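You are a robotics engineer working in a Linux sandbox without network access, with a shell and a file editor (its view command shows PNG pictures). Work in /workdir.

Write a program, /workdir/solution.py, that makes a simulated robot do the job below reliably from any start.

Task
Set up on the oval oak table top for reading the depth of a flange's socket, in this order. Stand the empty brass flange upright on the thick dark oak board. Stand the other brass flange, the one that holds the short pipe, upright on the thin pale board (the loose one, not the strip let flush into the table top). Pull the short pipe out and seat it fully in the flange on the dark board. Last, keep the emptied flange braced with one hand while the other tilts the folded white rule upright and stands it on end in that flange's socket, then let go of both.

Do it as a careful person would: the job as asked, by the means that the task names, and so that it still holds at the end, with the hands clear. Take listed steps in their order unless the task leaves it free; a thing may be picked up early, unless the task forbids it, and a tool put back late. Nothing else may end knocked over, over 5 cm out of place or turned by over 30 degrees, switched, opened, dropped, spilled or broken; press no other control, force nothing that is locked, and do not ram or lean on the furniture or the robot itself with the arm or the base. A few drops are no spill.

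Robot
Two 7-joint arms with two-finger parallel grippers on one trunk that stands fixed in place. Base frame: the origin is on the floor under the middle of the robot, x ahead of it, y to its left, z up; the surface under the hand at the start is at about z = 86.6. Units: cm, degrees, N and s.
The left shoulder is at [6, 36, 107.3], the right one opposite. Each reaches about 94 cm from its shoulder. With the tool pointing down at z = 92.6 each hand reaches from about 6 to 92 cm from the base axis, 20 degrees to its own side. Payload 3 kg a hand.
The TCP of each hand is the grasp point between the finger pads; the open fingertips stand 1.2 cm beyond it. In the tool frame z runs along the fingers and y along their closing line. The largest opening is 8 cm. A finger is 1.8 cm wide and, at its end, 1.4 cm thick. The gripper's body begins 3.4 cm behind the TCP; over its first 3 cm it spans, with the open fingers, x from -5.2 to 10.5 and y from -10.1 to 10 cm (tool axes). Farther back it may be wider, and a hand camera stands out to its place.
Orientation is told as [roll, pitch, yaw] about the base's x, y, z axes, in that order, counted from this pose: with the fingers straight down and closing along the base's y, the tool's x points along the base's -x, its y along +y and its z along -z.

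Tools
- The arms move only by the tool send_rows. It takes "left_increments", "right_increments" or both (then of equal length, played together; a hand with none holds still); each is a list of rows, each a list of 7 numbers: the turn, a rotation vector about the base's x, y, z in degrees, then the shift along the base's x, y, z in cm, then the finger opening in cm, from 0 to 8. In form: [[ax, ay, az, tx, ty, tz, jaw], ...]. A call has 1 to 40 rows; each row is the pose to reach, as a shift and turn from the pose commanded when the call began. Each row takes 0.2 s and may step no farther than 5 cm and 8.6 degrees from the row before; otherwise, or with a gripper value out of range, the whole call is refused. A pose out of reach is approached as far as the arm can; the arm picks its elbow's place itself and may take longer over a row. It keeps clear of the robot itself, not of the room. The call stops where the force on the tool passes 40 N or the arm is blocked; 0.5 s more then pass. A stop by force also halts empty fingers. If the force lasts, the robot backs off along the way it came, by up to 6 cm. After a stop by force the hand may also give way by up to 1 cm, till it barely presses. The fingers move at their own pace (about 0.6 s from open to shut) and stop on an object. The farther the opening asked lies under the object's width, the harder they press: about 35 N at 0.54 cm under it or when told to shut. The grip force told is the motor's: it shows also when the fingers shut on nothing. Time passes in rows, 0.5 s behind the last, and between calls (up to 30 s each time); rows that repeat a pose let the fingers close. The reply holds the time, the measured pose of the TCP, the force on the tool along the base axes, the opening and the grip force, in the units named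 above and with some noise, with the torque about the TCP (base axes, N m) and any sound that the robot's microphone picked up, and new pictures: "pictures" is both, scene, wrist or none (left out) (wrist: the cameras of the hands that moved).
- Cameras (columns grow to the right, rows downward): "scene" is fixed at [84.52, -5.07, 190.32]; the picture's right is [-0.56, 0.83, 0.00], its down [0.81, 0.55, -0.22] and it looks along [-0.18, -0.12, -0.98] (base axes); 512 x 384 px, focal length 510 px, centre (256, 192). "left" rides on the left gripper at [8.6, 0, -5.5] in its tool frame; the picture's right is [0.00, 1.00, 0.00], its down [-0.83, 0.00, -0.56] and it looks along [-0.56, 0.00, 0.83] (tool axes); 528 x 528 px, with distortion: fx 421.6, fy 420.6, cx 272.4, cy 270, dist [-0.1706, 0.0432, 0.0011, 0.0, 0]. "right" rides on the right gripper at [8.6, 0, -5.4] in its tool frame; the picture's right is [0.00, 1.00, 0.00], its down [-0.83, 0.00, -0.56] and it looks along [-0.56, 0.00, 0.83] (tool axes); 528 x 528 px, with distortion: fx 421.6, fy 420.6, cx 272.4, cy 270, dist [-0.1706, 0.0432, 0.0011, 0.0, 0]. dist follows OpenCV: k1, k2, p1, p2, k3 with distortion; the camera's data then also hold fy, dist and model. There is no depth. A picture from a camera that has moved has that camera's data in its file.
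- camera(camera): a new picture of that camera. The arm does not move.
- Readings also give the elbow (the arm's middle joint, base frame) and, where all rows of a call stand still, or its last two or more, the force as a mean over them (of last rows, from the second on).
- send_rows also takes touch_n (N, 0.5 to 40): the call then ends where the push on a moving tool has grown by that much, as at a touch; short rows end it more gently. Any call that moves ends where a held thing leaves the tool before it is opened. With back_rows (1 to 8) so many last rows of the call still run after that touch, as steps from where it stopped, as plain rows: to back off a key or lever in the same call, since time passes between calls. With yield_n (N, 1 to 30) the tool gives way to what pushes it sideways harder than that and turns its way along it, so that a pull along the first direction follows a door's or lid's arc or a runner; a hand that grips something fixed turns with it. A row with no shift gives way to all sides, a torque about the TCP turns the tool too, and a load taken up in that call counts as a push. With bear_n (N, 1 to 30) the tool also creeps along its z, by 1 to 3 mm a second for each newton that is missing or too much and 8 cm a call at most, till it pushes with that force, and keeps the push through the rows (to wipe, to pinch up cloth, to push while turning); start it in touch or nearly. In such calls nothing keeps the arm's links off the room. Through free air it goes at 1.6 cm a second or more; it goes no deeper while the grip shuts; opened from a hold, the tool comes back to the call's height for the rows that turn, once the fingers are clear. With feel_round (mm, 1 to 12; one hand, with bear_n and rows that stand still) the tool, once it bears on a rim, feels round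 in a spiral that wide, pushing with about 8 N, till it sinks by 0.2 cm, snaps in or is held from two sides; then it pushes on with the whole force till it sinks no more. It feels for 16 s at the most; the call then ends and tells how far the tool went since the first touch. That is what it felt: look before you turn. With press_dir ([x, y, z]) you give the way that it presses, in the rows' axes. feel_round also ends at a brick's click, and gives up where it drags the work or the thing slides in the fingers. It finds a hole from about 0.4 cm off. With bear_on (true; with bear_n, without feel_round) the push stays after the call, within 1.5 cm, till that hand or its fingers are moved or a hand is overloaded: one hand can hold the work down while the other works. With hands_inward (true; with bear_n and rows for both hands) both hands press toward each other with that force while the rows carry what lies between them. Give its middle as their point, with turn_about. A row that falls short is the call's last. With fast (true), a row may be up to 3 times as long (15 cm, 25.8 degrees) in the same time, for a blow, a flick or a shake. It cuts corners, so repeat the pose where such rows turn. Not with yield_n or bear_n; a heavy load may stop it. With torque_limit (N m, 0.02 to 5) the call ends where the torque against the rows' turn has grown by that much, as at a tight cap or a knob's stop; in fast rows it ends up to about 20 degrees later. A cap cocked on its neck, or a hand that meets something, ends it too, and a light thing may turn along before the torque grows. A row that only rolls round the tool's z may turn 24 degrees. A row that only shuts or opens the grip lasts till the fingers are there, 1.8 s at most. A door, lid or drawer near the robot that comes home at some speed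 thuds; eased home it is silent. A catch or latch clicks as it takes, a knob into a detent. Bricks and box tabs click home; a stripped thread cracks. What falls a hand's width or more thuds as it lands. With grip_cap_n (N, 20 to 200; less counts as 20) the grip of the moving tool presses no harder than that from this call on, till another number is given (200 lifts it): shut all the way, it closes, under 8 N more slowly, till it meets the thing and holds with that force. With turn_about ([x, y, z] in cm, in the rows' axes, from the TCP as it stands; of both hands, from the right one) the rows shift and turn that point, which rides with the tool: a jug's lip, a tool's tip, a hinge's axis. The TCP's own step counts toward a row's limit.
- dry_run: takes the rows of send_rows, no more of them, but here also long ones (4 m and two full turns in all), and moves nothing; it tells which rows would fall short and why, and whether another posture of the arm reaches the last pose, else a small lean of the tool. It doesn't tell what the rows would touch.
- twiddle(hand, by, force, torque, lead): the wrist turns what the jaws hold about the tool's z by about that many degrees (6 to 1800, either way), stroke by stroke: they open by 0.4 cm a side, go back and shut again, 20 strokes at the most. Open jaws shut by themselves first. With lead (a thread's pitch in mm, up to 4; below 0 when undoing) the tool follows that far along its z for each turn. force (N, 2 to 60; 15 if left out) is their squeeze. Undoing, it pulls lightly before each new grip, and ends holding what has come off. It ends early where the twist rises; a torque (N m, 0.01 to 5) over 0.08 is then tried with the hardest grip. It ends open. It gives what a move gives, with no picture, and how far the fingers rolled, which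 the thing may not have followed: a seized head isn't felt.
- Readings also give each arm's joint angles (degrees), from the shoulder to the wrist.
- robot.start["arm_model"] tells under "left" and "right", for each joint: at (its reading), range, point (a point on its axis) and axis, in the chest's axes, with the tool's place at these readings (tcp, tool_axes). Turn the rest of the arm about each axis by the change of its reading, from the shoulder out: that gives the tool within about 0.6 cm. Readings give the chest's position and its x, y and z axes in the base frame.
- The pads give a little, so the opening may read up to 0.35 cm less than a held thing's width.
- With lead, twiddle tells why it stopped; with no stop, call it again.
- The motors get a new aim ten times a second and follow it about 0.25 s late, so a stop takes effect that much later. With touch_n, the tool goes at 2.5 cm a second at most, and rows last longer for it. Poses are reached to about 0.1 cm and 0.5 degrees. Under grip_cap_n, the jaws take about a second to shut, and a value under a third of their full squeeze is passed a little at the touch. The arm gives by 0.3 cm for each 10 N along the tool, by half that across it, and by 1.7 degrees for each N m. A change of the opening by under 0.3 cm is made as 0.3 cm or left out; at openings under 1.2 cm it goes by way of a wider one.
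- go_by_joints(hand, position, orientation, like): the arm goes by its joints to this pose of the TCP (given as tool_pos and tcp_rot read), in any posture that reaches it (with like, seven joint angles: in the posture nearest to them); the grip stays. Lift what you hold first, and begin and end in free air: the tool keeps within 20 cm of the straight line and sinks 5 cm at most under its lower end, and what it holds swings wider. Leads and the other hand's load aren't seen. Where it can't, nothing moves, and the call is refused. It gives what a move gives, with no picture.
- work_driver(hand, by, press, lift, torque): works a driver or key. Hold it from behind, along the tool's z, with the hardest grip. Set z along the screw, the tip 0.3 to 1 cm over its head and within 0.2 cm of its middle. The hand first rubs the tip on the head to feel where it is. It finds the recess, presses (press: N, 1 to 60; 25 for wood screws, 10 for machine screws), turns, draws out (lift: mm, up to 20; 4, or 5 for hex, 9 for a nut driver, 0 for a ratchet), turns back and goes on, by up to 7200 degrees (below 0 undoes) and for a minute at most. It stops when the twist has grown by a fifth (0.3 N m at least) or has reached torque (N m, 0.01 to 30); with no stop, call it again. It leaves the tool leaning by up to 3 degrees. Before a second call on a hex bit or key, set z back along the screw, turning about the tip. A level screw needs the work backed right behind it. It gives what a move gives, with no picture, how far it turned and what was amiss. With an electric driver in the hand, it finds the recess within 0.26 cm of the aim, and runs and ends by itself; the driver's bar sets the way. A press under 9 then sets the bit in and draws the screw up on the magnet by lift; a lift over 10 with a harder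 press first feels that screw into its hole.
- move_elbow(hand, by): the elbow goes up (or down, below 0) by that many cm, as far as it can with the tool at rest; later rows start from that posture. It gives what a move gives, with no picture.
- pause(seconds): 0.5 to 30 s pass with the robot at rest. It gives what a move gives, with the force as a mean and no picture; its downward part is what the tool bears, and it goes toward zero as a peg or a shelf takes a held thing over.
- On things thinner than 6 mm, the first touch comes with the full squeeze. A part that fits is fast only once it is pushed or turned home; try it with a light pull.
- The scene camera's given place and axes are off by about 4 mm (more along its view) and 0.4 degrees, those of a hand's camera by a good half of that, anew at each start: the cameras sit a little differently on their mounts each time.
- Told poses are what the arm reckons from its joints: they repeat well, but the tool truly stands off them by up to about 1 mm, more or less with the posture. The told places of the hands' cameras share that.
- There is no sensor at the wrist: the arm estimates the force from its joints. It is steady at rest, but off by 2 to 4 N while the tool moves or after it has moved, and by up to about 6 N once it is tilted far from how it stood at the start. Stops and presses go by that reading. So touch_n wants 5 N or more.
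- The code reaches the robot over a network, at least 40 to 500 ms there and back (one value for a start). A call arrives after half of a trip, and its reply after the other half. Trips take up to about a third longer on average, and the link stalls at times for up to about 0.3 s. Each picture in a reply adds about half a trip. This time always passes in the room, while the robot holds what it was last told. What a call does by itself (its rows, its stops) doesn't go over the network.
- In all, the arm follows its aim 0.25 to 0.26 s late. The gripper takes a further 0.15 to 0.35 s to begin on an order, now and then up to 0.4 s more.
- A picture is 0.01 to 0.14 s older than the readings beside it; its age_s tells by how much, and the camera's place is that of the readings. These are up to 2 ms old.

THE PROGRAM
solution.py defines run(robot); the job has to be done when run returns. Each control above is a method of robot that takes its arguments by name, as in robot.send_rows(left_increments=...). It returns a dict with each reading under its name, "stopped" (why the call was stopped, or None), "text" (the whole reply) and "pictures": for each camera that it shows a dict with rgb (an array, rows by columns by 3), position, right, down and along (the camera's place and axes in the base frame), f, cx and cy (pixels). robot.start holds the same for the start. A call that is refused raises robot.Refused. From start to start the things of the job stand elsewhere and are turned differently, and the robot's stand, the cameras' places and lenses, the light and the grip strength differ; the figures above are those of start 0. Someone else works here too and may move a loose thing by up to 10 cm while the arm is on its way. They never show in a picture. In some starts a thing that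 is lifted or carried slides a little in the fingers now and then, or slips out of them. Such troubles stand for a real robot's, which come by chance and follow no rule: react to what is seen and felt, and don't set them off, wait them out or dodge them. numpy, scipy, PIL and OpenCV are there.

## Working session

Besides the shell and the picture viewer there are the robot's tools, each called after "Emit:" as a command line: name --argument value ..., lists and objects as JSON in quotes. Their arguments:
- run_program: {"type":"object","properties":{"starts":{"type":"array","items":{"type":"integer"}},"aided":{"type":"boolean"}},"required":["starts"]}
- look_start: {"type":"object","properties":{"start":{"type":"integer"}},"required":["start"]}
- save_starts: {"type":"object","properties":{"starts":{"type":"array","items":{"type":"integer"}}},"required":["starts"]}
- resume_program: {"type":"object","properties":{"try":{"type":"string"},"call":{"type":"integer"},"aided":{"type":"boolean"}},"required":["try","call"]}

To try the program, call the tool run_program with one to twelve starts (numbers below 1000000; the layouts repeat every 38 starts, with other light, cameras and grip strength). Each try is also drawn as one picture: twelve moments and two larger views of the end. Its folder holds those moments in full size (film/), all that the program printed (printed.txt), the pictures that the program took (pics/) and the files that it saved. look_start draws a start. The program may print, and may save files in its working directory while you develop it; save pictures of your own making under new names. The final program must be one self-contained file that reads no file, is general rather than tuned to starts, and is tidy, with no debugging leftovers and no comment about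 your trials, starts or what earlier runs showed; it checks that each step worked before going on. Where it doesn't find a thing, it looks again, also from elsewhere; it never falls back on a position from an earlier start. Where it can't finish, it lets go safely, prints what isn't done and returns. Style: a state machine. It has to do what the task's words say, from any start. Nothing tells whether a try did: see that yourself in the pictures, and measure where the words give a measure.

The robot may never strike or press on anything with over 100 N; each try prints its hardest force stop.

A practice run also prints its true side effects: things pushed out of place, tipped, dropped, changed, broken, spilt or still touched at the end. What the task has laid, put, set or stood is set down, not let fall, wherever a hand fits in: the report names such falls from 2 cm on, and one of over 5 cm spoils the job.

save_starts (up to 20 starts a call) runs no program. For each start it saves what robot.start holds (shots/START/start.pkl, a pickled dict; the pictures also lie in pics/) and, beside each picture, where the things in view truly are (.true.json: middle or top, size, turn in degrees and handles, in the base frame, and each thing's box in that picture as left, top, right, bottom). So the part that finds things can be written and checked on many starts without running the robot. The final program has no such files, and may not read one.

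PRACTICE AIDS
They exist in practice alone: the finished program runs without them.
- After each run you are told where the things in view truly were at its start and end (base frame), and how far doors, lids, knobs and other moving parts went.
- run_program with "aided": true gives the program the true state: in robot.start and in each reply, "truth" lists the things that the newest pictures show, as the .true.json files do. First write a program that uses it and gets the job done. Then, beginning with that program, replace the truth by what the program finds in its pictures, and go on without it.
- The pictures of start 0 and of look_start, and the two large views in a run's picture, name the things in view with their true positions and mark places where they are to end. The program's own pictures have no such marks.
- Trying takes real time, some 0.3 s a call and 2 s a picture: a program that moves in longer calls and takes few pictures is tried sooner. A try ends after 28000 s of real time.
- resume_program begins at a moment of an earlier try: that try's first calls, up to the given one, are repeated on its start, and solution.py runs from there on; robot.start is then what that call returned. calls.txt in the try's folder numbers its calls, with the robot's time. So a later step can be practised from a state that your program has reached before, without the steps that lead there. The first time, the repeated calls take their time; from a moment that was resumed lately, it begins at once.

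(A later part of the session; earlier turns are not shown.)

View /workdir/runs/025_start1000/film.png

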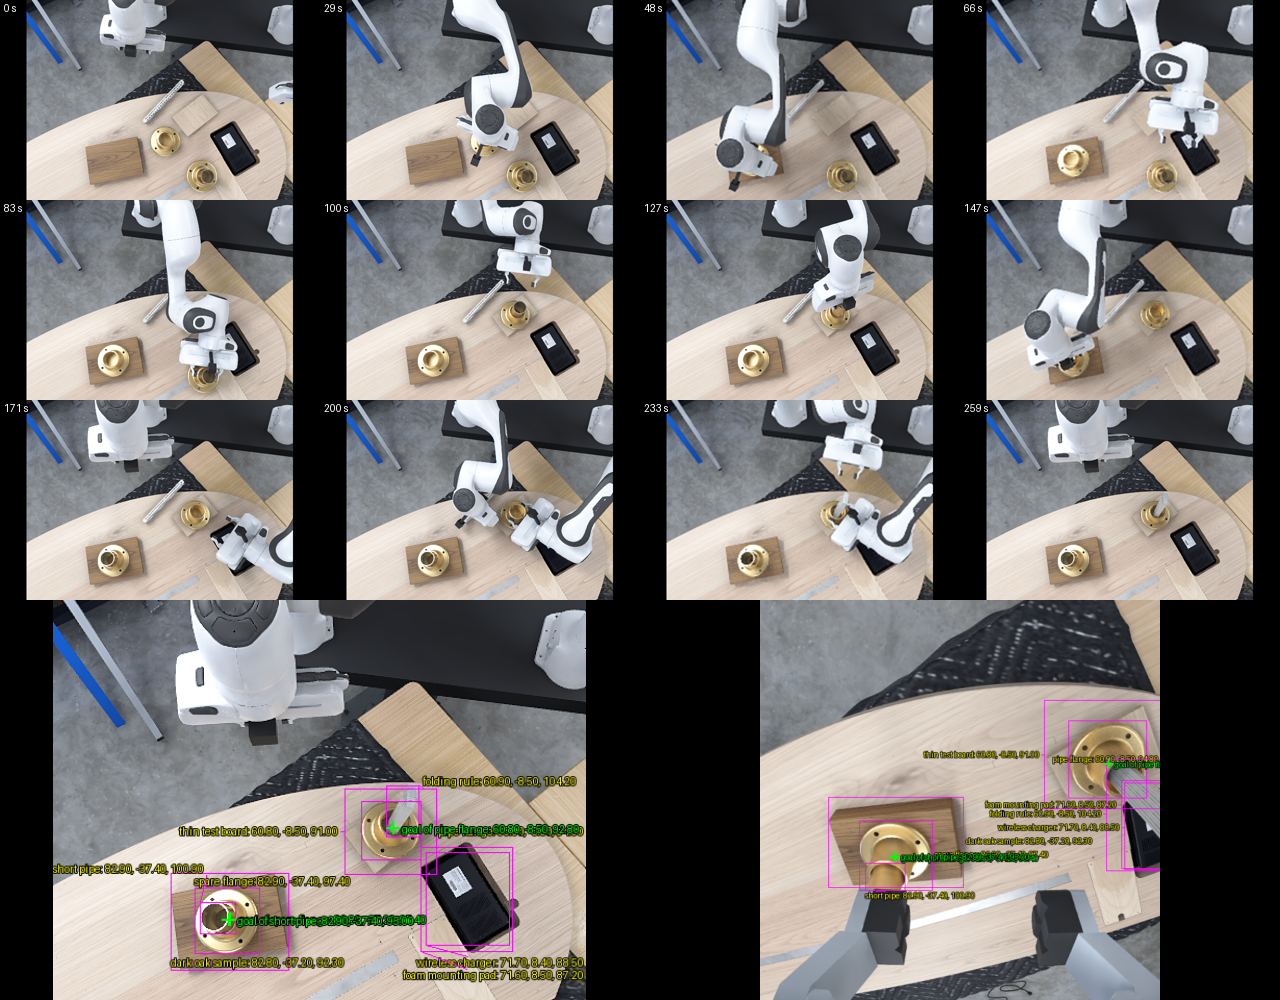

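```bash
cd /workdir; sed -n 420,1010p solution.py
```

```text
        gaps = [self.gaps(points[i:i + BLOCK], radii[i:i + BLOCK], arm_gap)
                for i in range(0, len(points) + 1, BLOCK)]
        return np.concatenate(gaps).reshape(centres.shape[:-1]).min(-1)

    def gaps(self, points, radii, arm_gap):
        under = points[:, 2] - radii
        gaps = under - TABLE_Z
        for name, T in self.things:
            near = under < apply(T, SKIN[name])[:, 2].max() + 4
            gaps[near] = np.minimum(gaps[near], distance_to(name, T, points[near]) - radii[near])
        others, sizes = self.other_arm
        reach = radii[:, None] + 9
        near = ((points > others.min(0) - reach) & (points < others.max(0) + reach)).all(-1)
        squares = dot(points[near], points[near])[:, None] + dot(others, others) - 2 * points[near] @ others.T
        apart = (np.sqrt(np.maximum(squares, 0)) - sizes).min(1) - radii[near]
        gaps[near] = np.minimum(gaps[near], apart - arm_gap + TIGHTEST)
        return gaps


def crowding(gap):
    """Cost of passing something with this gap."""
    return np.where(gap < TIGHTEST, np.inf, 1.2 * np.clip(2.5 - gap, 0, None) ** 2)


@dataclass
class Grips:
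    """Ways to hold one thing: the tool's pose in the thing's frame, with a cost for each."""
    tool: np.ndarray
    cost: np.ndarray
    width: float
    jaw: float

    @classmethod
    def of(cls, table, cost, width, jaw):
        """From rows of heading, tilt, camera up, height, and set-back from the thing's axis."""
        heading, tilt, camera_up, height, back = table.T
        p = height[:, None] * Z - back[:, None] * (turn(Z, heading) @ X)
        return cls(pose(tool_axes(heading, tilt, camera_up), p), cost, width, jaw)


HEADINGS = np.arange(-180, 180, 15)


def flange_grips(with_pipe):
    """By the hub; a pipe in it leaves room only for a hand that comes from the side."""
    top = FLANGE_HEIGHT / 2
    if with_pipe:
        table = grid(HEADINGS, (58, 64, 70), (1,), (top - 1.3, top - 1.9), (0.55,))
        cost = np.abs(table[:, 1] - 64) / 10 + (table[:, 3] - top + 1.9)
    else:
        shapes = [(0, 2.5, 0), (15, 2.4, 0.05), (30, 2.2, 0.15), (42, 1.9, 0.3), (54, 1.9, 0.45),
                  (66, 1.9, 0.55)]
        table = np.array([(heading, tilt, up, top - depth, back) for heading in HEADINGS
                          for tilt, depth, back in shapes for up in (0, 1)])
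        cost = table[:, 1] / 30 + 0.7 * table[:, 2]
    return Grips.of(table, cost, 2 * HUB_RADIUS, 8.0)


def brace_grips():
    """By the hub with a nearly level hand, which leaves the space over the socket free."""
    table = grid(HEADINGS, (76, 81, 86), (1,), (FLANGE_HEIGHT / 2 - 1.3,), (0.65,))
    return Grips.of(table, np.abs(table[:, 1] - 82) / 8, 2 * HUB_RADIUS, 8.0)


def plate_touches():
    """Shut fingertips just over the plate, which they reach where the hub is too far away."""
    table = grid(HEADINGS, (33, 40, 47, 54), (0, 1), (PLATE_HEIGHT - FLANGE_HEIGHT / 2 + 2.0,), (5.3,))
    return Grips.of(table, table[:, 1] / 30, 0.0, 0.0)


def pipe_grips():
    """By the upper end, or by the side nearer to the middle."""
    shapes = [(0, 2.6, 0), (15, 2.5, 0.05), (28, 2.3, 0.15), (40, 2.0, 0.25), (52, 2.0, 0.4),
              (64, 3.6, 0.5), (76, 3.8, 0.3), (90, 3.8, 0.2)]
    table = np.array([(heading, tilt, up, PIPE_LENGTH / 2 - depth, back) for heading in HEADINGS
                      for tilt, depth, back in shapes for up in (0, 1)])
    return Grips.of(table, table[:, 1] / 25 + 1.5 * table[:, 2], 2 * PIPE_RADIUS, 7.5)


def rule_grips(flat):
    """Across the rule, a little above its middle; across its width only if it lies flat."""
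    headings, backs = ((90, 270), (0.7, 0.95)) if flat else ((0, 180), (0.3, 0.7))
    table = grid(headings, (66, 76, 88), (0, 1), (1.0, 3.0, 5.0, 7.0), backs)
    cost = (table[:, 1] - 66) / 25 + 0.5 * table[:, 2] + 0.06 * table[:, 3] ** 2 + table[:, 4]
    width = 2 * HALF[RULE][0 if flat else 1]
    return Grips.of(table, cost, width, width + 2.4)


@dataclass
class Reach:
    """One way to take hold of a thing."""
    thing: np.ndarray     # its pose, with z toward the end that is to be on top
    grip: np.ndarray
    posture: np.ndarray   # at the grip
    perch: np.ndarray     # the posture to come down from
    cost: float


def way_out(tool):
    """Key poses from a grip back along the fingers and up to the perch."""
    back = tool @ pose(p=-BACK_OFF * Z)
    rise = np.maximum(PERCH_Z - place(back)[..., 2], 1.0)
    return [tool, back, shifted(back, rise[..., None] * Z)]


def find_reaches(arm, room, name, T, grips):
    """All ways in which the arm gets to a grip on a thing, the cheapest first."""
    tools = T @ grips.tool
    hand = arm.hand_balls(grips.jaw)
    centres, radii = apply(tools, hand[:, :3]), hand[:, 3]
    others = room.without(name)
    own = (distance_to(name, T, centres) - radii)[:, BULK].min(-1)
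    tips = others.gap(centres[:, FINGERS], radii[FINGERS])
    aside = (np.degrees(np.arctan2(tools[:, 1, 2], tools[:, 0, 2]))
             - arm.heading_to(place(T)) + 180) % 360 - 180
    backward = (np.abs(aside) > 125) & (tools[:, 2, 2] > -0.8)
    usable = np.flatnonzero((own > 0.15) & (tips > 0.15) & ~backward)
    if not len(usable):
        return []
    q, index = arm.solve(tools[usable])
    index = usable[index]
    if not len(q):
        return []
    path, _ = legs(way_out(tools[index]))
    postures, strain = arm.track(q, path)
    centres, radii = arm.balls(np.concatenate([q[:, None], postures], 1), grips.jaw)
    cost = grips.cost[index] + strain + crowding(others.gap(centres[..., BULK, :], radii[BULK]).min(-1))
    cost[others.gap(centres[..., FINGERS, :], radii[FINGERS]).min(-1) < 0.15] = np.inf
    return [Reach(T, grips.tool[index[i]], q[i], postures[i, -1], cost[i])
            for i in np.argsort(cost) if np.isfinite(cost[i])]


def find_routes(room, name, T, goal, rise, lift, yaws, inland):
    """Ways for a thing alone from T to a standing place: lift, three legs across, and down.

    It is turned upright on the middle leg. `lift` frees it from where it is, and `rise` is the
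    height over the goal from which it goes down. Returns key poses and a cost for each route.
    """
    lying = tilt_of(T) > 45
    heights = (0.0, 2.5, 5.0, 8.0, 12.0)
    steps = (-16, -8, 0, 8, 16) if lying else (-10, 0, 10)
    yaw, dx, dy, extra = grid(yaws if lying else (0,), steps, steps, heights).T
    start = place(T) + lift
    hover = goal + rise * Z
    bow = np.stack([dx, dy, 0 * dx], -1)

    def keys_of(yaw, bow, extra):
        low = (start[2] if lying else max(start[2], hover[2])) + extra
        high = np.maximum(low, hover[2] + (extra / 2 if lying else 0))
        points = [start + 0 * bow, (2 * start + hover) / 3 + bow, (start + 2 * hover) / 3 + bow,
                  hover + 0 * bow]
        keys = [T + 0 * pose(p=bow), shifted(T, lift + 0 * bow)]
        for k, point in enumerate(points):
            point[:, 2] = low if k < 2 else high
            keys.append(pose(turn(Z, yaw * k / 3) @ (axes(T) if k < 2 else upright(T)), point))
        return keys + [pose(axes(keys[-1]), goal)]

    keys = keys_of(yaw, bow, extra)
    path, numbers = legs(keys[2:-1], 4.0, 20.0)
    gap = room.gap_along(sum(numbers == 0), apply(path, SKIN[name]), arm_gap=0.0)
    travel = sum(length(place(b) - place(a)) for a, b in zip(keys, keys[1:]))
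    astray = length((place(keys[3]) + place(keys[4]))[:, :2] / 2 - inland[:2])
    cost = 0.05 * travel + 0.2 * extra + (0.05 * astray if lying else 0) + 1.5 * np.clip(2.4 - gap, 0, None) ** 2
    cost[gap < 1.2] = np.inf
    best = [i for value in np.unique(yaw)
            for i in np.argsort(np.where(yaw == value, cost, np.inf))[:3] if yaw[i] == value]
    best = np.array([i for i in best if np.isfinite(cost[i])], int)
    yaw = yaw[best]
    if not lying:
        best, yaw = np.repeat(best, len(yaws)), np.tile(yaws, len(best))
    return np.stack(keys_of(yaw, bow[best], extra[best]), 1), cost[best] + np.abs(yaw) / 150


@dataclass
class Carry:
    """A reach together with the route on which the thing is then carried."""
    reach: Reach
    keys: np.ndarray      # the thing's key poses, from where it is to where it is to stand
    cost: float


def find_carry(arm, room, reaches, routes, jaw):
    """The cheapest pair of a reach and a route that the arm can follow and withdraw from."""
    keys, route_cost = routes
    if not len(reaches) or not len(keys):
        return None
    grips = np.array([reach.grip for reach in reaches])
    r, k = grid(range(len(reaches)), range(len(keys))).astype(int).T
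    last = keys[k, -1] @ grips[r]
    aside = (np.degrees(np.arctan2(last[:, 1, 2], last[:, 0, 2]))
             - arm.heading_to(place(last)) + 180) % 360 - 180
    hand = arm.hand_balls(jaw)[BULK]
    prior = (np.array([reach.cost for reach in reaches])[r] + route_cost[k]
             + (aside / 90) ** 2 * (1 + last[:, 2, 2]) + arm.stretch(keys[k, -2] @ grips[r]))
    prior[room.gap(apply(last, hand[:, :3]), hand[:, 3]) < TIGHTEST] = np.inf
    order = [i for i in np.argsort(prior)[:9000] if np.isfinite(prior[i])]
    best = None
    for first in range(0, len(order), 300):
        chunk = np.array(order[first:first + 300])
        if best and best.cost < prior[chunk[0]] + 1.0 + first / 600:
            break
        things, held = keys[k[chunk]], grips[r[chunk]]
        carried, numbers = legs(list(things.swapaxes(0, 1)))
        leaving, _ = legs(way_out(things[:, -1] @ held)[:2])
        path = np.concatenate([carried @ held[:, None], leaving], 1)
        postures, strain = arm.track(np.array([reaches[i].posture for i in r[chunk]]), path)
        cost = prior[chunk] + strain
        good = np.flatnonzero(np.isfinite(cost))
        if not len(good):
            continue
        centres, radii = arm.balls(postures[good], jaw)
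        cost = cost[good] + crowding(room.gap_along(sum(numbers <= 2), centres[..., BULK, :], radii[BULK]))
        i = np.argmin(cost)
        if np.isfinite(cost[i]) and (best is None or cost[i] < best.cost):
            best = Carry(reaches[r[chunk[good[i]]]], things[good[i]], cost[i])
    return best


def find_way(arm, room, start, goal, jaw):
    """Postures that lead through free air to a goal, if need be with the arm drawn up or aside."""
    swing, raising, bend = grid((0, -12, -30, 12), (0, -8, -18, -32), (0, 12, -12, 28)).T
    detours = np.zeros((len(swing), 7))
    detours[:, 0], detours[:, 1], detours[:, 3] = swing, raising, bend
    ways = np.stack([start + 0 * detours, start + detours, goal + detours, goal + 0 * detours], 1)
    q = np.concatenate([np.linspace(ways[:, k], ways[:, k + 1], count, axis=1)
                        for k, count in enumerate((7, 26, 7))], 1)
    gaps = room.gap(*arm.balls(q, jaw))
    wanted = min(3.0, gaps[0, 0] - 0.2, gaps[0, -1] - 0.2)
    clear = (gaps.min(1) >= wanted) & np.isfinite(arm.strain(ways[:, 1:3])).all(1)
    clear[0] = gaps[0].min() >= wanted
    if not clear.any():
        raise Trouble(f"no clear way for the {arm.side} arm")
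    return ways[np.argmin(np.where(clear, length(detours), np.inf)), 1:]


def find_seat(room, name, base, base_pose):
    """Where a thing is to stand: in the middle of its base, or beside that to clear its neighbours."""
    middle = seat(name, base, base_pose)
    if base in FLANGES:
        return place(middle)
    offsets = grid(np.linspace(-2.4, 2.4, 25), np.linspace(-1.0, 1.0, 9), (0,))
    places = apply(middle, offsets)
    gap = room.without(base).gap(places[:, None] + SKIN[name])
    return places[np.argmin(length(offsets * [1, 2, 0]) + 12 * np.clip(0.8 - gap, 0, None))]


# ---------------------------------------------------------------- outlines of the things

STRETCH = (np.arange(4) + 0.5) / 4      # where a short stretch of an edge is sampled


def straight_edge(start, end, a, b, pieces, rounding=0.0, crease=True):
    """Samples of an edge between faces with the normals a and b.

    A crease also shows where both faces are in view; other edges only as a silhouette.
    """
    u = (np.arange(pieces)[:, None] + STRETCH)[..., None] / pieces
    return start + u * (end - start), a, b, rounding, crease, np.inf


def round_edge(radius, z, outward, upward, pieces, rounding, crease=False, narrow=np.inf):
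    """Samples of a rim; a narrow end face next to it blurs it in coarse pictures."""
    radial = turn(Z, (np.arange(pieces)[:, None] + STRETCH) * 360 / pieces) @ X
    points = (radius - outward * rounding) * radial + (z - upward * rounding) * Z
    return points, outward * radial, upward * Z, rounding, crease, narrow


def flanks(radius, foot, top, pieces):
    """The sides of a cylinder, as four edges along its axis that are rounded by its radius."""
    return [straight_edge(foot * Z, top * Z, a, np.cross(Z, a), pieces, radius, False) for a in (X, Y, -X, -Y)]


def box_edges(half, piece, fewest):
    edges = []
    for along, a, b in ((X, Y, Z), (Y, Z, X), (Z, X, Y)):
        reach = along * half * 0.94
        for i, j in grid((-1, 1), (-1, 1)):
            middle = (i * a + j * b) * half
            pieces = max(fewest, round(2 * length(reach) / piece))
            edges.append(straight_edge(middle - reach, middle + reach, i * a, j * b, pieces))
    return edges


class Outline:
    """All edges of a thing in its own frame, as stretches by samples."""

    def __init__(self, edges):
        def gather(field, *shape):
            return np.concatenate([np.broadcast_to(edge[field], edge[0].shape[:2] + shape) for edge in edges])

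        self.points, self.a, self.b = (gather(field, 3) for field in (0, 1, 2))
        self.rounding, self.crease, self.narrow = (gather(field) for field in (3, 4, 5))
        self.tangent = np.cross(self.a, self.b)

    def seen_from(self, eye, T, step):
        """Points on the edges, directions across them, and whether they show at this step size."""
        ray = (eye - place(T)) @ axes(T) - self.points
        end_on = np.abs(dot(unit(ray), self.tangent)) > 0.88
        ray -= dot(ray, self.tangent)[..., None] * self.tangent
        sine = np.minimum(self.rounding / (length(ray) + 1e-6), 0.9)[..., None]
        ray = unit(ray)
        across = np.cross(self.tangent, ray)
        a, b, middle = dot(ray, self.a), dot(ray, self.b), unit(self.a + self.b)
        grazing = sine * ray + np.sqrt(1 - sine ** 2) * np.sign(dot(across, middle))[..., None] * across
        silhouette = a * b < 0
        points = self.points + self.rounding[..., None] * np.where(silhouette[..., None], grazing, middle)
        shown = (silhouette | (self.crease & (a > 0) & (b > 0))) & ((b < 0) | (self.narrow > 12 * step))
        return apply(T, points), across @ axes(T).T, shown & ~end_on


FLANGE_OUTLINE = Outline(
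    [round_edge(PLATE_RADIUS, -FLANGE_HEIGHT / 2, 1, -1, 14, 0.12),
     round_edge(PLATE_RADIUS - 0.03, PLATE_HEIGHT - FLANGE_HEIGHT / 2, 1, 1, 14, 0.45),
     round_edge(HUB_RADIUS, FLANGE_HEIGHT / 2, 1, 1, 10, 0.3, narrow=HUB_RADIUS - BORE_RADIUS),
     round_edge(BORE_RADIUS, FLANGE_HEIGHT / 2, -1, 1, 10, 0.12, crease=True)]
    + flanks(HUB_RADIUS - 0.02, -1.2, FLANGE_HEIGHT / 2 - 0.4, 2))
PIPE_OUTLINE = Outline(
    [round_edge(PIPE_RADIUS, end * PIPE_LENGTH / 2, 1, end, 8, 0.03, narrow=0.2) for end in (-1, 1)]
    + [round_edge(PIPE_BORE, end * PIPE_LENGTH / 2, -1, end, 8, 0.03, crease=True) for end in (-1, 1)]
    + flanks(PIPE_RADIUS, -PIPE_LENGTH / 2, PIPE_LENGTH / 2, 5))
OUTLINES = {SPARE: FLANGE_OUTLINE, HOLDER: FLANGE_OUTLINE, PIPE: PIPE_OUTLINE,
            RULE: Outline(box_edges(HALF[RULE], 3.2, 2)),
            DARK: Outline(box_edges(HALF[DARK], 3.5, 1)),
            PALE: Outline(box_edges(HALF[PALE], 3.0, 1))}


def distance_along(name, T, eye, rays, shrink):
    """How far rays from the eye go before they enter a thing; infinite if they miss it."""
    origin, rays = (eye - place(T)) @ axes(T), rays @ axes(T) + 1e-9

    def slabs(low, high):
        a, b = (low + shrink - origin) / rays, (high - shrink - origin) / rays
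        return np.minimum(a, b), np.maximum(a, b)

    if name not in STACKS:
        enter, leave = slabs(-HALF[name], HALF[name])
        spans = [(enter.max(-1), leave.min(-1))]
    else:
        spans, square = [], dot(rays[..., :2], rays[..., :2])
        closest = -(rays[..., :2] @ origin[:2]) / square
        for radius, foot, top in STACKS[name]:
            chord = closest ** 2 - (origin[:2] @ origin[:2] - (radius - shrink) ** 2) / square
            chord = np.sqrt(np.maximum(chord, 0))
            enter, leave = slabs(foot, top)
            spans.append((np.maximum(enter[..., 2], closest - chord),
                          np.minimum(leave[..., 2], closest + chord)))
    return np.min([np.where((0 < enter) & (enter < leave), enter, np.inf) for enter, leave in spans], 0)


# ---------------------------------------------------------------- one picture

# From the logarithms of red, green and blue to lightness, warmth and greenness.
CHANNELS = np.array([[1 / 3, 1 / 3, 1 / 3], [1.2, 0, -1.2], [-1, 2, -1]], np.float32)
COARSE = 4            # pixels to a cell of the map of what is covered


class View:
    """A picture, with its camera and with the balls of the arms that may hide things in it."""

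    def __init__(self, camera, picture, balls):
        self.camera, self.balls = camera, balls
        self.told = pose(np.transpose([picture[key] for key in ("right", "down", "along")]), picture["position"])
        self.pose = self.told
        self.focal = np.array([picture["f"], picture.get("fy", picture["f"])])
        self.centre = np.array([picture["cx"], picture["cy"]])
        self.distortion = np.array(picture.get("dist", np.zeros(5)), float)
        self.colours = np.log(picture["rgb"].astype(np.float32) + 25) @ CHANNELS.T
        self.clipped = picture["rgb"].max(-1) > 248
        self.size = np.array(self.colours.shape[1::-1])
        self.blurs = {}

    @property
    def eye(self):
        return place(self.pose)

    def project(self, points):
        """Pixels of points, and whether they lie in the picture."""
        x, y, z = np.moveaxis((points - self.eye) @ axes(self.pose), -1, 0)
        x, y = x / np.maximum(z, 1), y / np.maximum(z, 1)
        k1, k2, p1, p2, k3 = self.distortion
        r2 = x * x + y * y
        scale = 1 + r2 * (k1 + r2 * (k2 + r2 * k3)) + 2 * (p1 * y + p2 * x)
        pixels = np.stack([x * scale + p2 * r2, y * scale + p1 * r2], -1) * self.focal + self.centre - 0.5
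        inside = (z > 1) & ((pixels > 1) & (pixels < self.size - 2)).all(-1)
        return np.where(inside[..., None], pixels, 0), inside

    def pixel_size(self, points):
        return length(points - self.eye) / self.focal[0]

    def sample(self, pixels, blur):
        level = round(2 * math.log2(max(blur, 0.6)))
        if level not in self.blurs:
            self.blurs[level] = cv2.GaussianBlur(self.colours, (0, 0), 2 ** (level / 2))
        rows = pixels.reshape(len(pixels), -1, 2).astype(np.float32)
        return cv2.remap(self.blurs[level], rows, None, cv2.INTER_LINEAR).reshape(*pixels.shape[:-1], 3)

    def free_range(self, rays, things, shrink):
        """How far rays go before they meet an arm or one of the things."""
        centres, radii = self.balls[0] - self.eye, self.balls[1] + 0.5
        along = rays @ centres.T
        hit = (along > 1) & (dot(centres, centres) - along ** 2 < radii ** 2) & (length(centres) > radii + 1)
        ranges = [np.where(hit, along - radii, np.inf).min(-1)]
        return np.min(ranges + [distance_along(name, T, self.eye, rays, shrink) for name, T in things], 0)

    def cover(self, things):
        """A coarse map of how far the view is free."""
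        cells = np.stack(np.meshgrid(*[np.arange(COARSE / 2, size, COARSE) for size in self.size]), -1)
        flat = ((cells - self.centre) / self.focal).reshape(-1, 1, 2)
        flat = cv2.undistortPoints(flat, np.eye(3), self.distortion)
        rays = unit(np.c_[flat[:, 0], np.ones(len(flat))]) @ axes(self.pose).T
        return self.free_range(rays, things, -0.2).reshape(cells.shape[:2])

    def edge_profiles(self, name, T, things, step, reach):
        """Strength of the picture's edges across each visible stretch of a thing's outline.

        Returns each stretch's middle and direction across, its offsets in cm, and the strengths.
        """
        points, across, shown = OUTLINES[name].seen_from(self.eye, T, max(step, 0.7 * self.pixel_size(place(T))))
        rays = points - self.eye
        shown &= self.free_range(unit(rays), things, 0.22) > length(rays) - 0.4
        steps = np.maximum(step, 0.7 * self.pixel_size(points.mean(1)))
        offsets = steps[:, None] * np.arange(-reach - 1, reach + 2)
        pixels, inside = self.project(points[:, :, None] + offsets[:, None, :, None] * across[:, :, None])
        shown &= inside.all(-1)
        keep = shown.sum(1) >= 3
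        if not keep.any():
            return None
        share = shown[keep] / shown[keep].sum(1, keepdims=True)
        blur = 0.8 * np.median(steps[keep] / self.pixel_size(points[keep].mean(1)))
        colours = np.einsum("gs,gsoc->goc", share, self.sample(pixels[keep], blur))
        middles, across = (np.einsum("gs,gsc->gc", share, v[keep]) for v in (points, across))
        return middles, unit(across), offsets[keep, 1:-1], length(colours[:, 2:] - colours[:, :-2])

    def spots(self, points, things, shrink, slack=0.0, blur=0.7):
        """Colours at points, and whether they are in view."""
        pixels, shown = self.project(points)
        rays = points - self.eye
        shown &= self.free_range(unit(rays), things, shrink) > length(rays) - slack
        return self.sample(pixels, blur), shown

    def pipe_mouth(self, T, things):
        """For each spot in view in the pipe's near opening, whether it is dark."""
        end = np.sign((self.eye - place(T)) @ T[:3, 2])
        points = apply(T, ring(0.6 * PIPE_BORE, end * PIPE_LENGTH / 2, 6))
        colours, shown = self.spots(points, things, 0.22, slack=0.8)
        shown &= end * unit(self.eye - points) @ T[:3, 2] > 0.35
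        return ((colours[:, 0] < 4.8) & (colours[:, 1] < 0.6))[shown]


# ---------------------------------------------------------------- fitting poses to pictures

CAMERAS = ("scene", "left", "right")
SLOTS = {name: slice(6 * i, 6 * i + 6) for i, name in enumerate([*HALF, *CAMERAS])}

# Standard deviations of poses: three shifts, then three turns.
MOUNTING = {"scene": (0.4, 0.4, 0.6, 0.4, 0.4, 0.4), "left": (0.3, 0.3, 0.4, 0.3, 0.3, 0.3),
            "right": (0.3, 0.3, 0.4, 0.3, 0.3, 0.3)}
REMOUNTING = (0.12, 0.12, 0.2, 0.1, 0.1, 0.1)
ARM_ERROR = (0.08, 0.08, 0.08, 0.08, 0.08, 0.08)
CREEP = (0.025, 0.025, 0.01, 0.02, 0.02, 0.1)
RESTING = (0.8, 0.8, 0.08, 0.15, 0.15, 5.0)
LOOSE = (0.8, 0.8, 0.8, 5.0, 5.0, 5.0)
IN_SOCKET = {PIPE: (0.15, 0.15, 0.05, 1.2, 1.2, 1.0), RULE: (0.5, 0.5, 0.15, 4.0, 4.0, 12.0)}
PINCHED = (0.08, 1.0, 0.08, 1.0, 0.7, 1.0)
STILL_IN_FINGERS = (0.04, 0.02, 0.04, 0.2, 0.4, 0.2)
SLID_IN_FINGERS = (0.3, 0.03, 0.3, 0.4, 2.0, 0.4)


@dataclass
class Belief:
    """Poses of the things and mounting errors of the cameras, with their joint covariance."""
    things: dict
    mounts: dict
    covariance: np.ndarray

    @classmethod
    def fresh(cls, things):
        """With things at rest at about these poses, and the cameras at about their told places."""
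        spread = np.concatenate([RESTING] * len(HALF) + [MOUNTING[camera] for camera in CAMERAS])
        return cls(things, dict.fromkeys(CAMERAS, np.eye(4)), np.diag(spread ** 2))

    def changed(self, change, covariance):
        small = {name: pose(rotation(change[slot][3:]), change[slot][:3]) for name, slot in SLOTS.items()}
        things = {name: pose(axes(small[name]) @ axes(T), place(T) + place(small[name]))
                  for name, T in self.things.items()}
        return Belief(things, {name: T @ small[name] for name, T in self.mounts.items()}, covariance)

    def blurred(self, name, spread):
        """With one thing or camera less sure by this much."""
        covariance = self.covariance.copy()
        covariance[SLOTS[name], SLOTS[name]] += np.diag(np.square(spread))
        return Belief(self.things, self.mounts, covariance)

    def loosened(self, names, spread, frame):
        """With things less sure by joint shifts along and turns about a frame."""
        modes = np.zeros((len(self.covariance), 6))
        for name in names:
            lever = np.radians(np.cross(axes(frame).T, place(self.things[name]) - place(frame)).T)
            modes[SLOTS[name]] = np.block([[axes(frame), lever], [np.zeros((3, 3)), axes(frame)]]) * spread
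        return Belief(self.things, self.mounts, self.covariance + modes @ modes.T)

    def assuming(self, name, T, spread, pivot):
        """With a thing put at this pose, whatever was known of it."""
        covariance = self.covariance.copy()
        covariance[SLOTS[name]], covariance[:, SLOTS[name]] = 0, 0
        belief = Belief({**self.things, name: T}, self.mounts, covariance)
        return belief.blurred(name, CREEP).loosened([name], spread, pose(p=pivot))

    def carrying(self, poses):
        """With things moved to these poses, and what is known of them turned along."""
        turned = np.eye(len(self.covariance))
        for name, T in poses.items():
            turned[SLOTS[name], SLOTS[name]] = np.kron(np.eye(2), axes(T) @ axes(self.things[name]).T)
        return Belief({**self.things, **poses}, self.mounts, turned @ self.covariance @ turned.T)

    def pinching(self, names, tool):
        """With the first of these things pushed to the middle between the fingers, and the rest along."""
        covariance = self.loosened(names, PINCHED, tool).covariance
        across = np.zeros(len(covariance))
        across[SLOTS[names[0]]][:3] = tool[:3, 1]
        gain = covariance @ across / (across @ covariance @ across + 0.05 ** 2)
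        miss = (place(tool) - place(self.things[names[0]])) @ tool[:3, 1]
        return self.changed(gain * miss, covariance - np.outer(gain, across @ covariance))

    def remounted(self, camera, shift):
        """With a camera shifted along its own axes, and its mounting in doubt again."""
        mounts = {**self.mounts, camera: self.mounts[camera] @ pose(p=shift)}
        return Belief(self.things, mounts, self.covariance).blurred(camera, REMOUNTING)

    @property
    def possible(self):
        """The flanges look alike, so a fit may put both at the same place."""
        places = [place(self.things[name]) for name in FLANGES if name in self.things]
        return len(places) < 2 or length(places[0] - places[1]) > 2 * HUB_RADIUS

    def without(self, *names):
        things = {name: T for name, T in self.things.items() if name not in names}
        return Belief(things, self.mounts, self.covariance)

    def swapping(self, one, other):
        names = {one: other, other: one}
        order = np.r_[tuple(SLOTS[names.get(name, name)] for name in SLOTS)]
        things = {names.get(name, name): T for name, T in self.things.items()}
        return Belief(things, self.mounts, self.covariance[np.ix_(order, order)])


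@dataclass
class Fit:
    """A belief, and for each stretch of outline in view its thing and whether it lies on an edge."""
    belief: Belief
    names: tuple = ()
    matches: tuple = ()

    def of(self, name):
        matches = [match for owner, match in zip(self.names, self.matches) if owner == name]
        return Fit(self.belief, (name,) * len(matches), tuple(matches))

    def surplus(self, share):
        return sum(self.matches) - share * len(self.matches)

    @property
    def merit(self):
        """Evidence for the poses if above zero, against them if below."""
        return self.surplus(0.45)

    @property
    def sure(self):
        return self.surplus(0.56) > 1.5

    @property
    def beyond_doubt(self):
        return self.surplus(0.76) > 2.5


def edge_peaks(offsets, strengths):
    """Where each profile has edges, how strong and clear they are, and how wide its steps are."""
    before, at, after = strengths[:, :-2], strengths[:, 1:-1], strengths[:, 2:]
    step = offsets[:, 1:2] - offsets[:, :1]
    between = np.clip((after - before) / np.maximum(2 * (2 * at - before - after), 1e-6), -1, 1)
    at = at * ((at >= before) & (at > after))
    clear = at ** 2 / (at ** 2 + 0.03 ** 2 + (2 * np.quantile(strengths, 0.3, 1, keepdims=True)) ** 2)
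    return offsets[:, 1:-1] + between * step, at, clear, step


def measure_outline(name, belief, view, coarseness):
    """The edges in a picture near a thing's outline, and how that outline moves with the belief."""
    T = belief.things[name]
    view.pose = view.told @ belief.mounts[view.camera]
    profiles = view.edge_profiles(name, T, belief.things.items(), coarseness, 6)
    if profiles is None:
        return None
```

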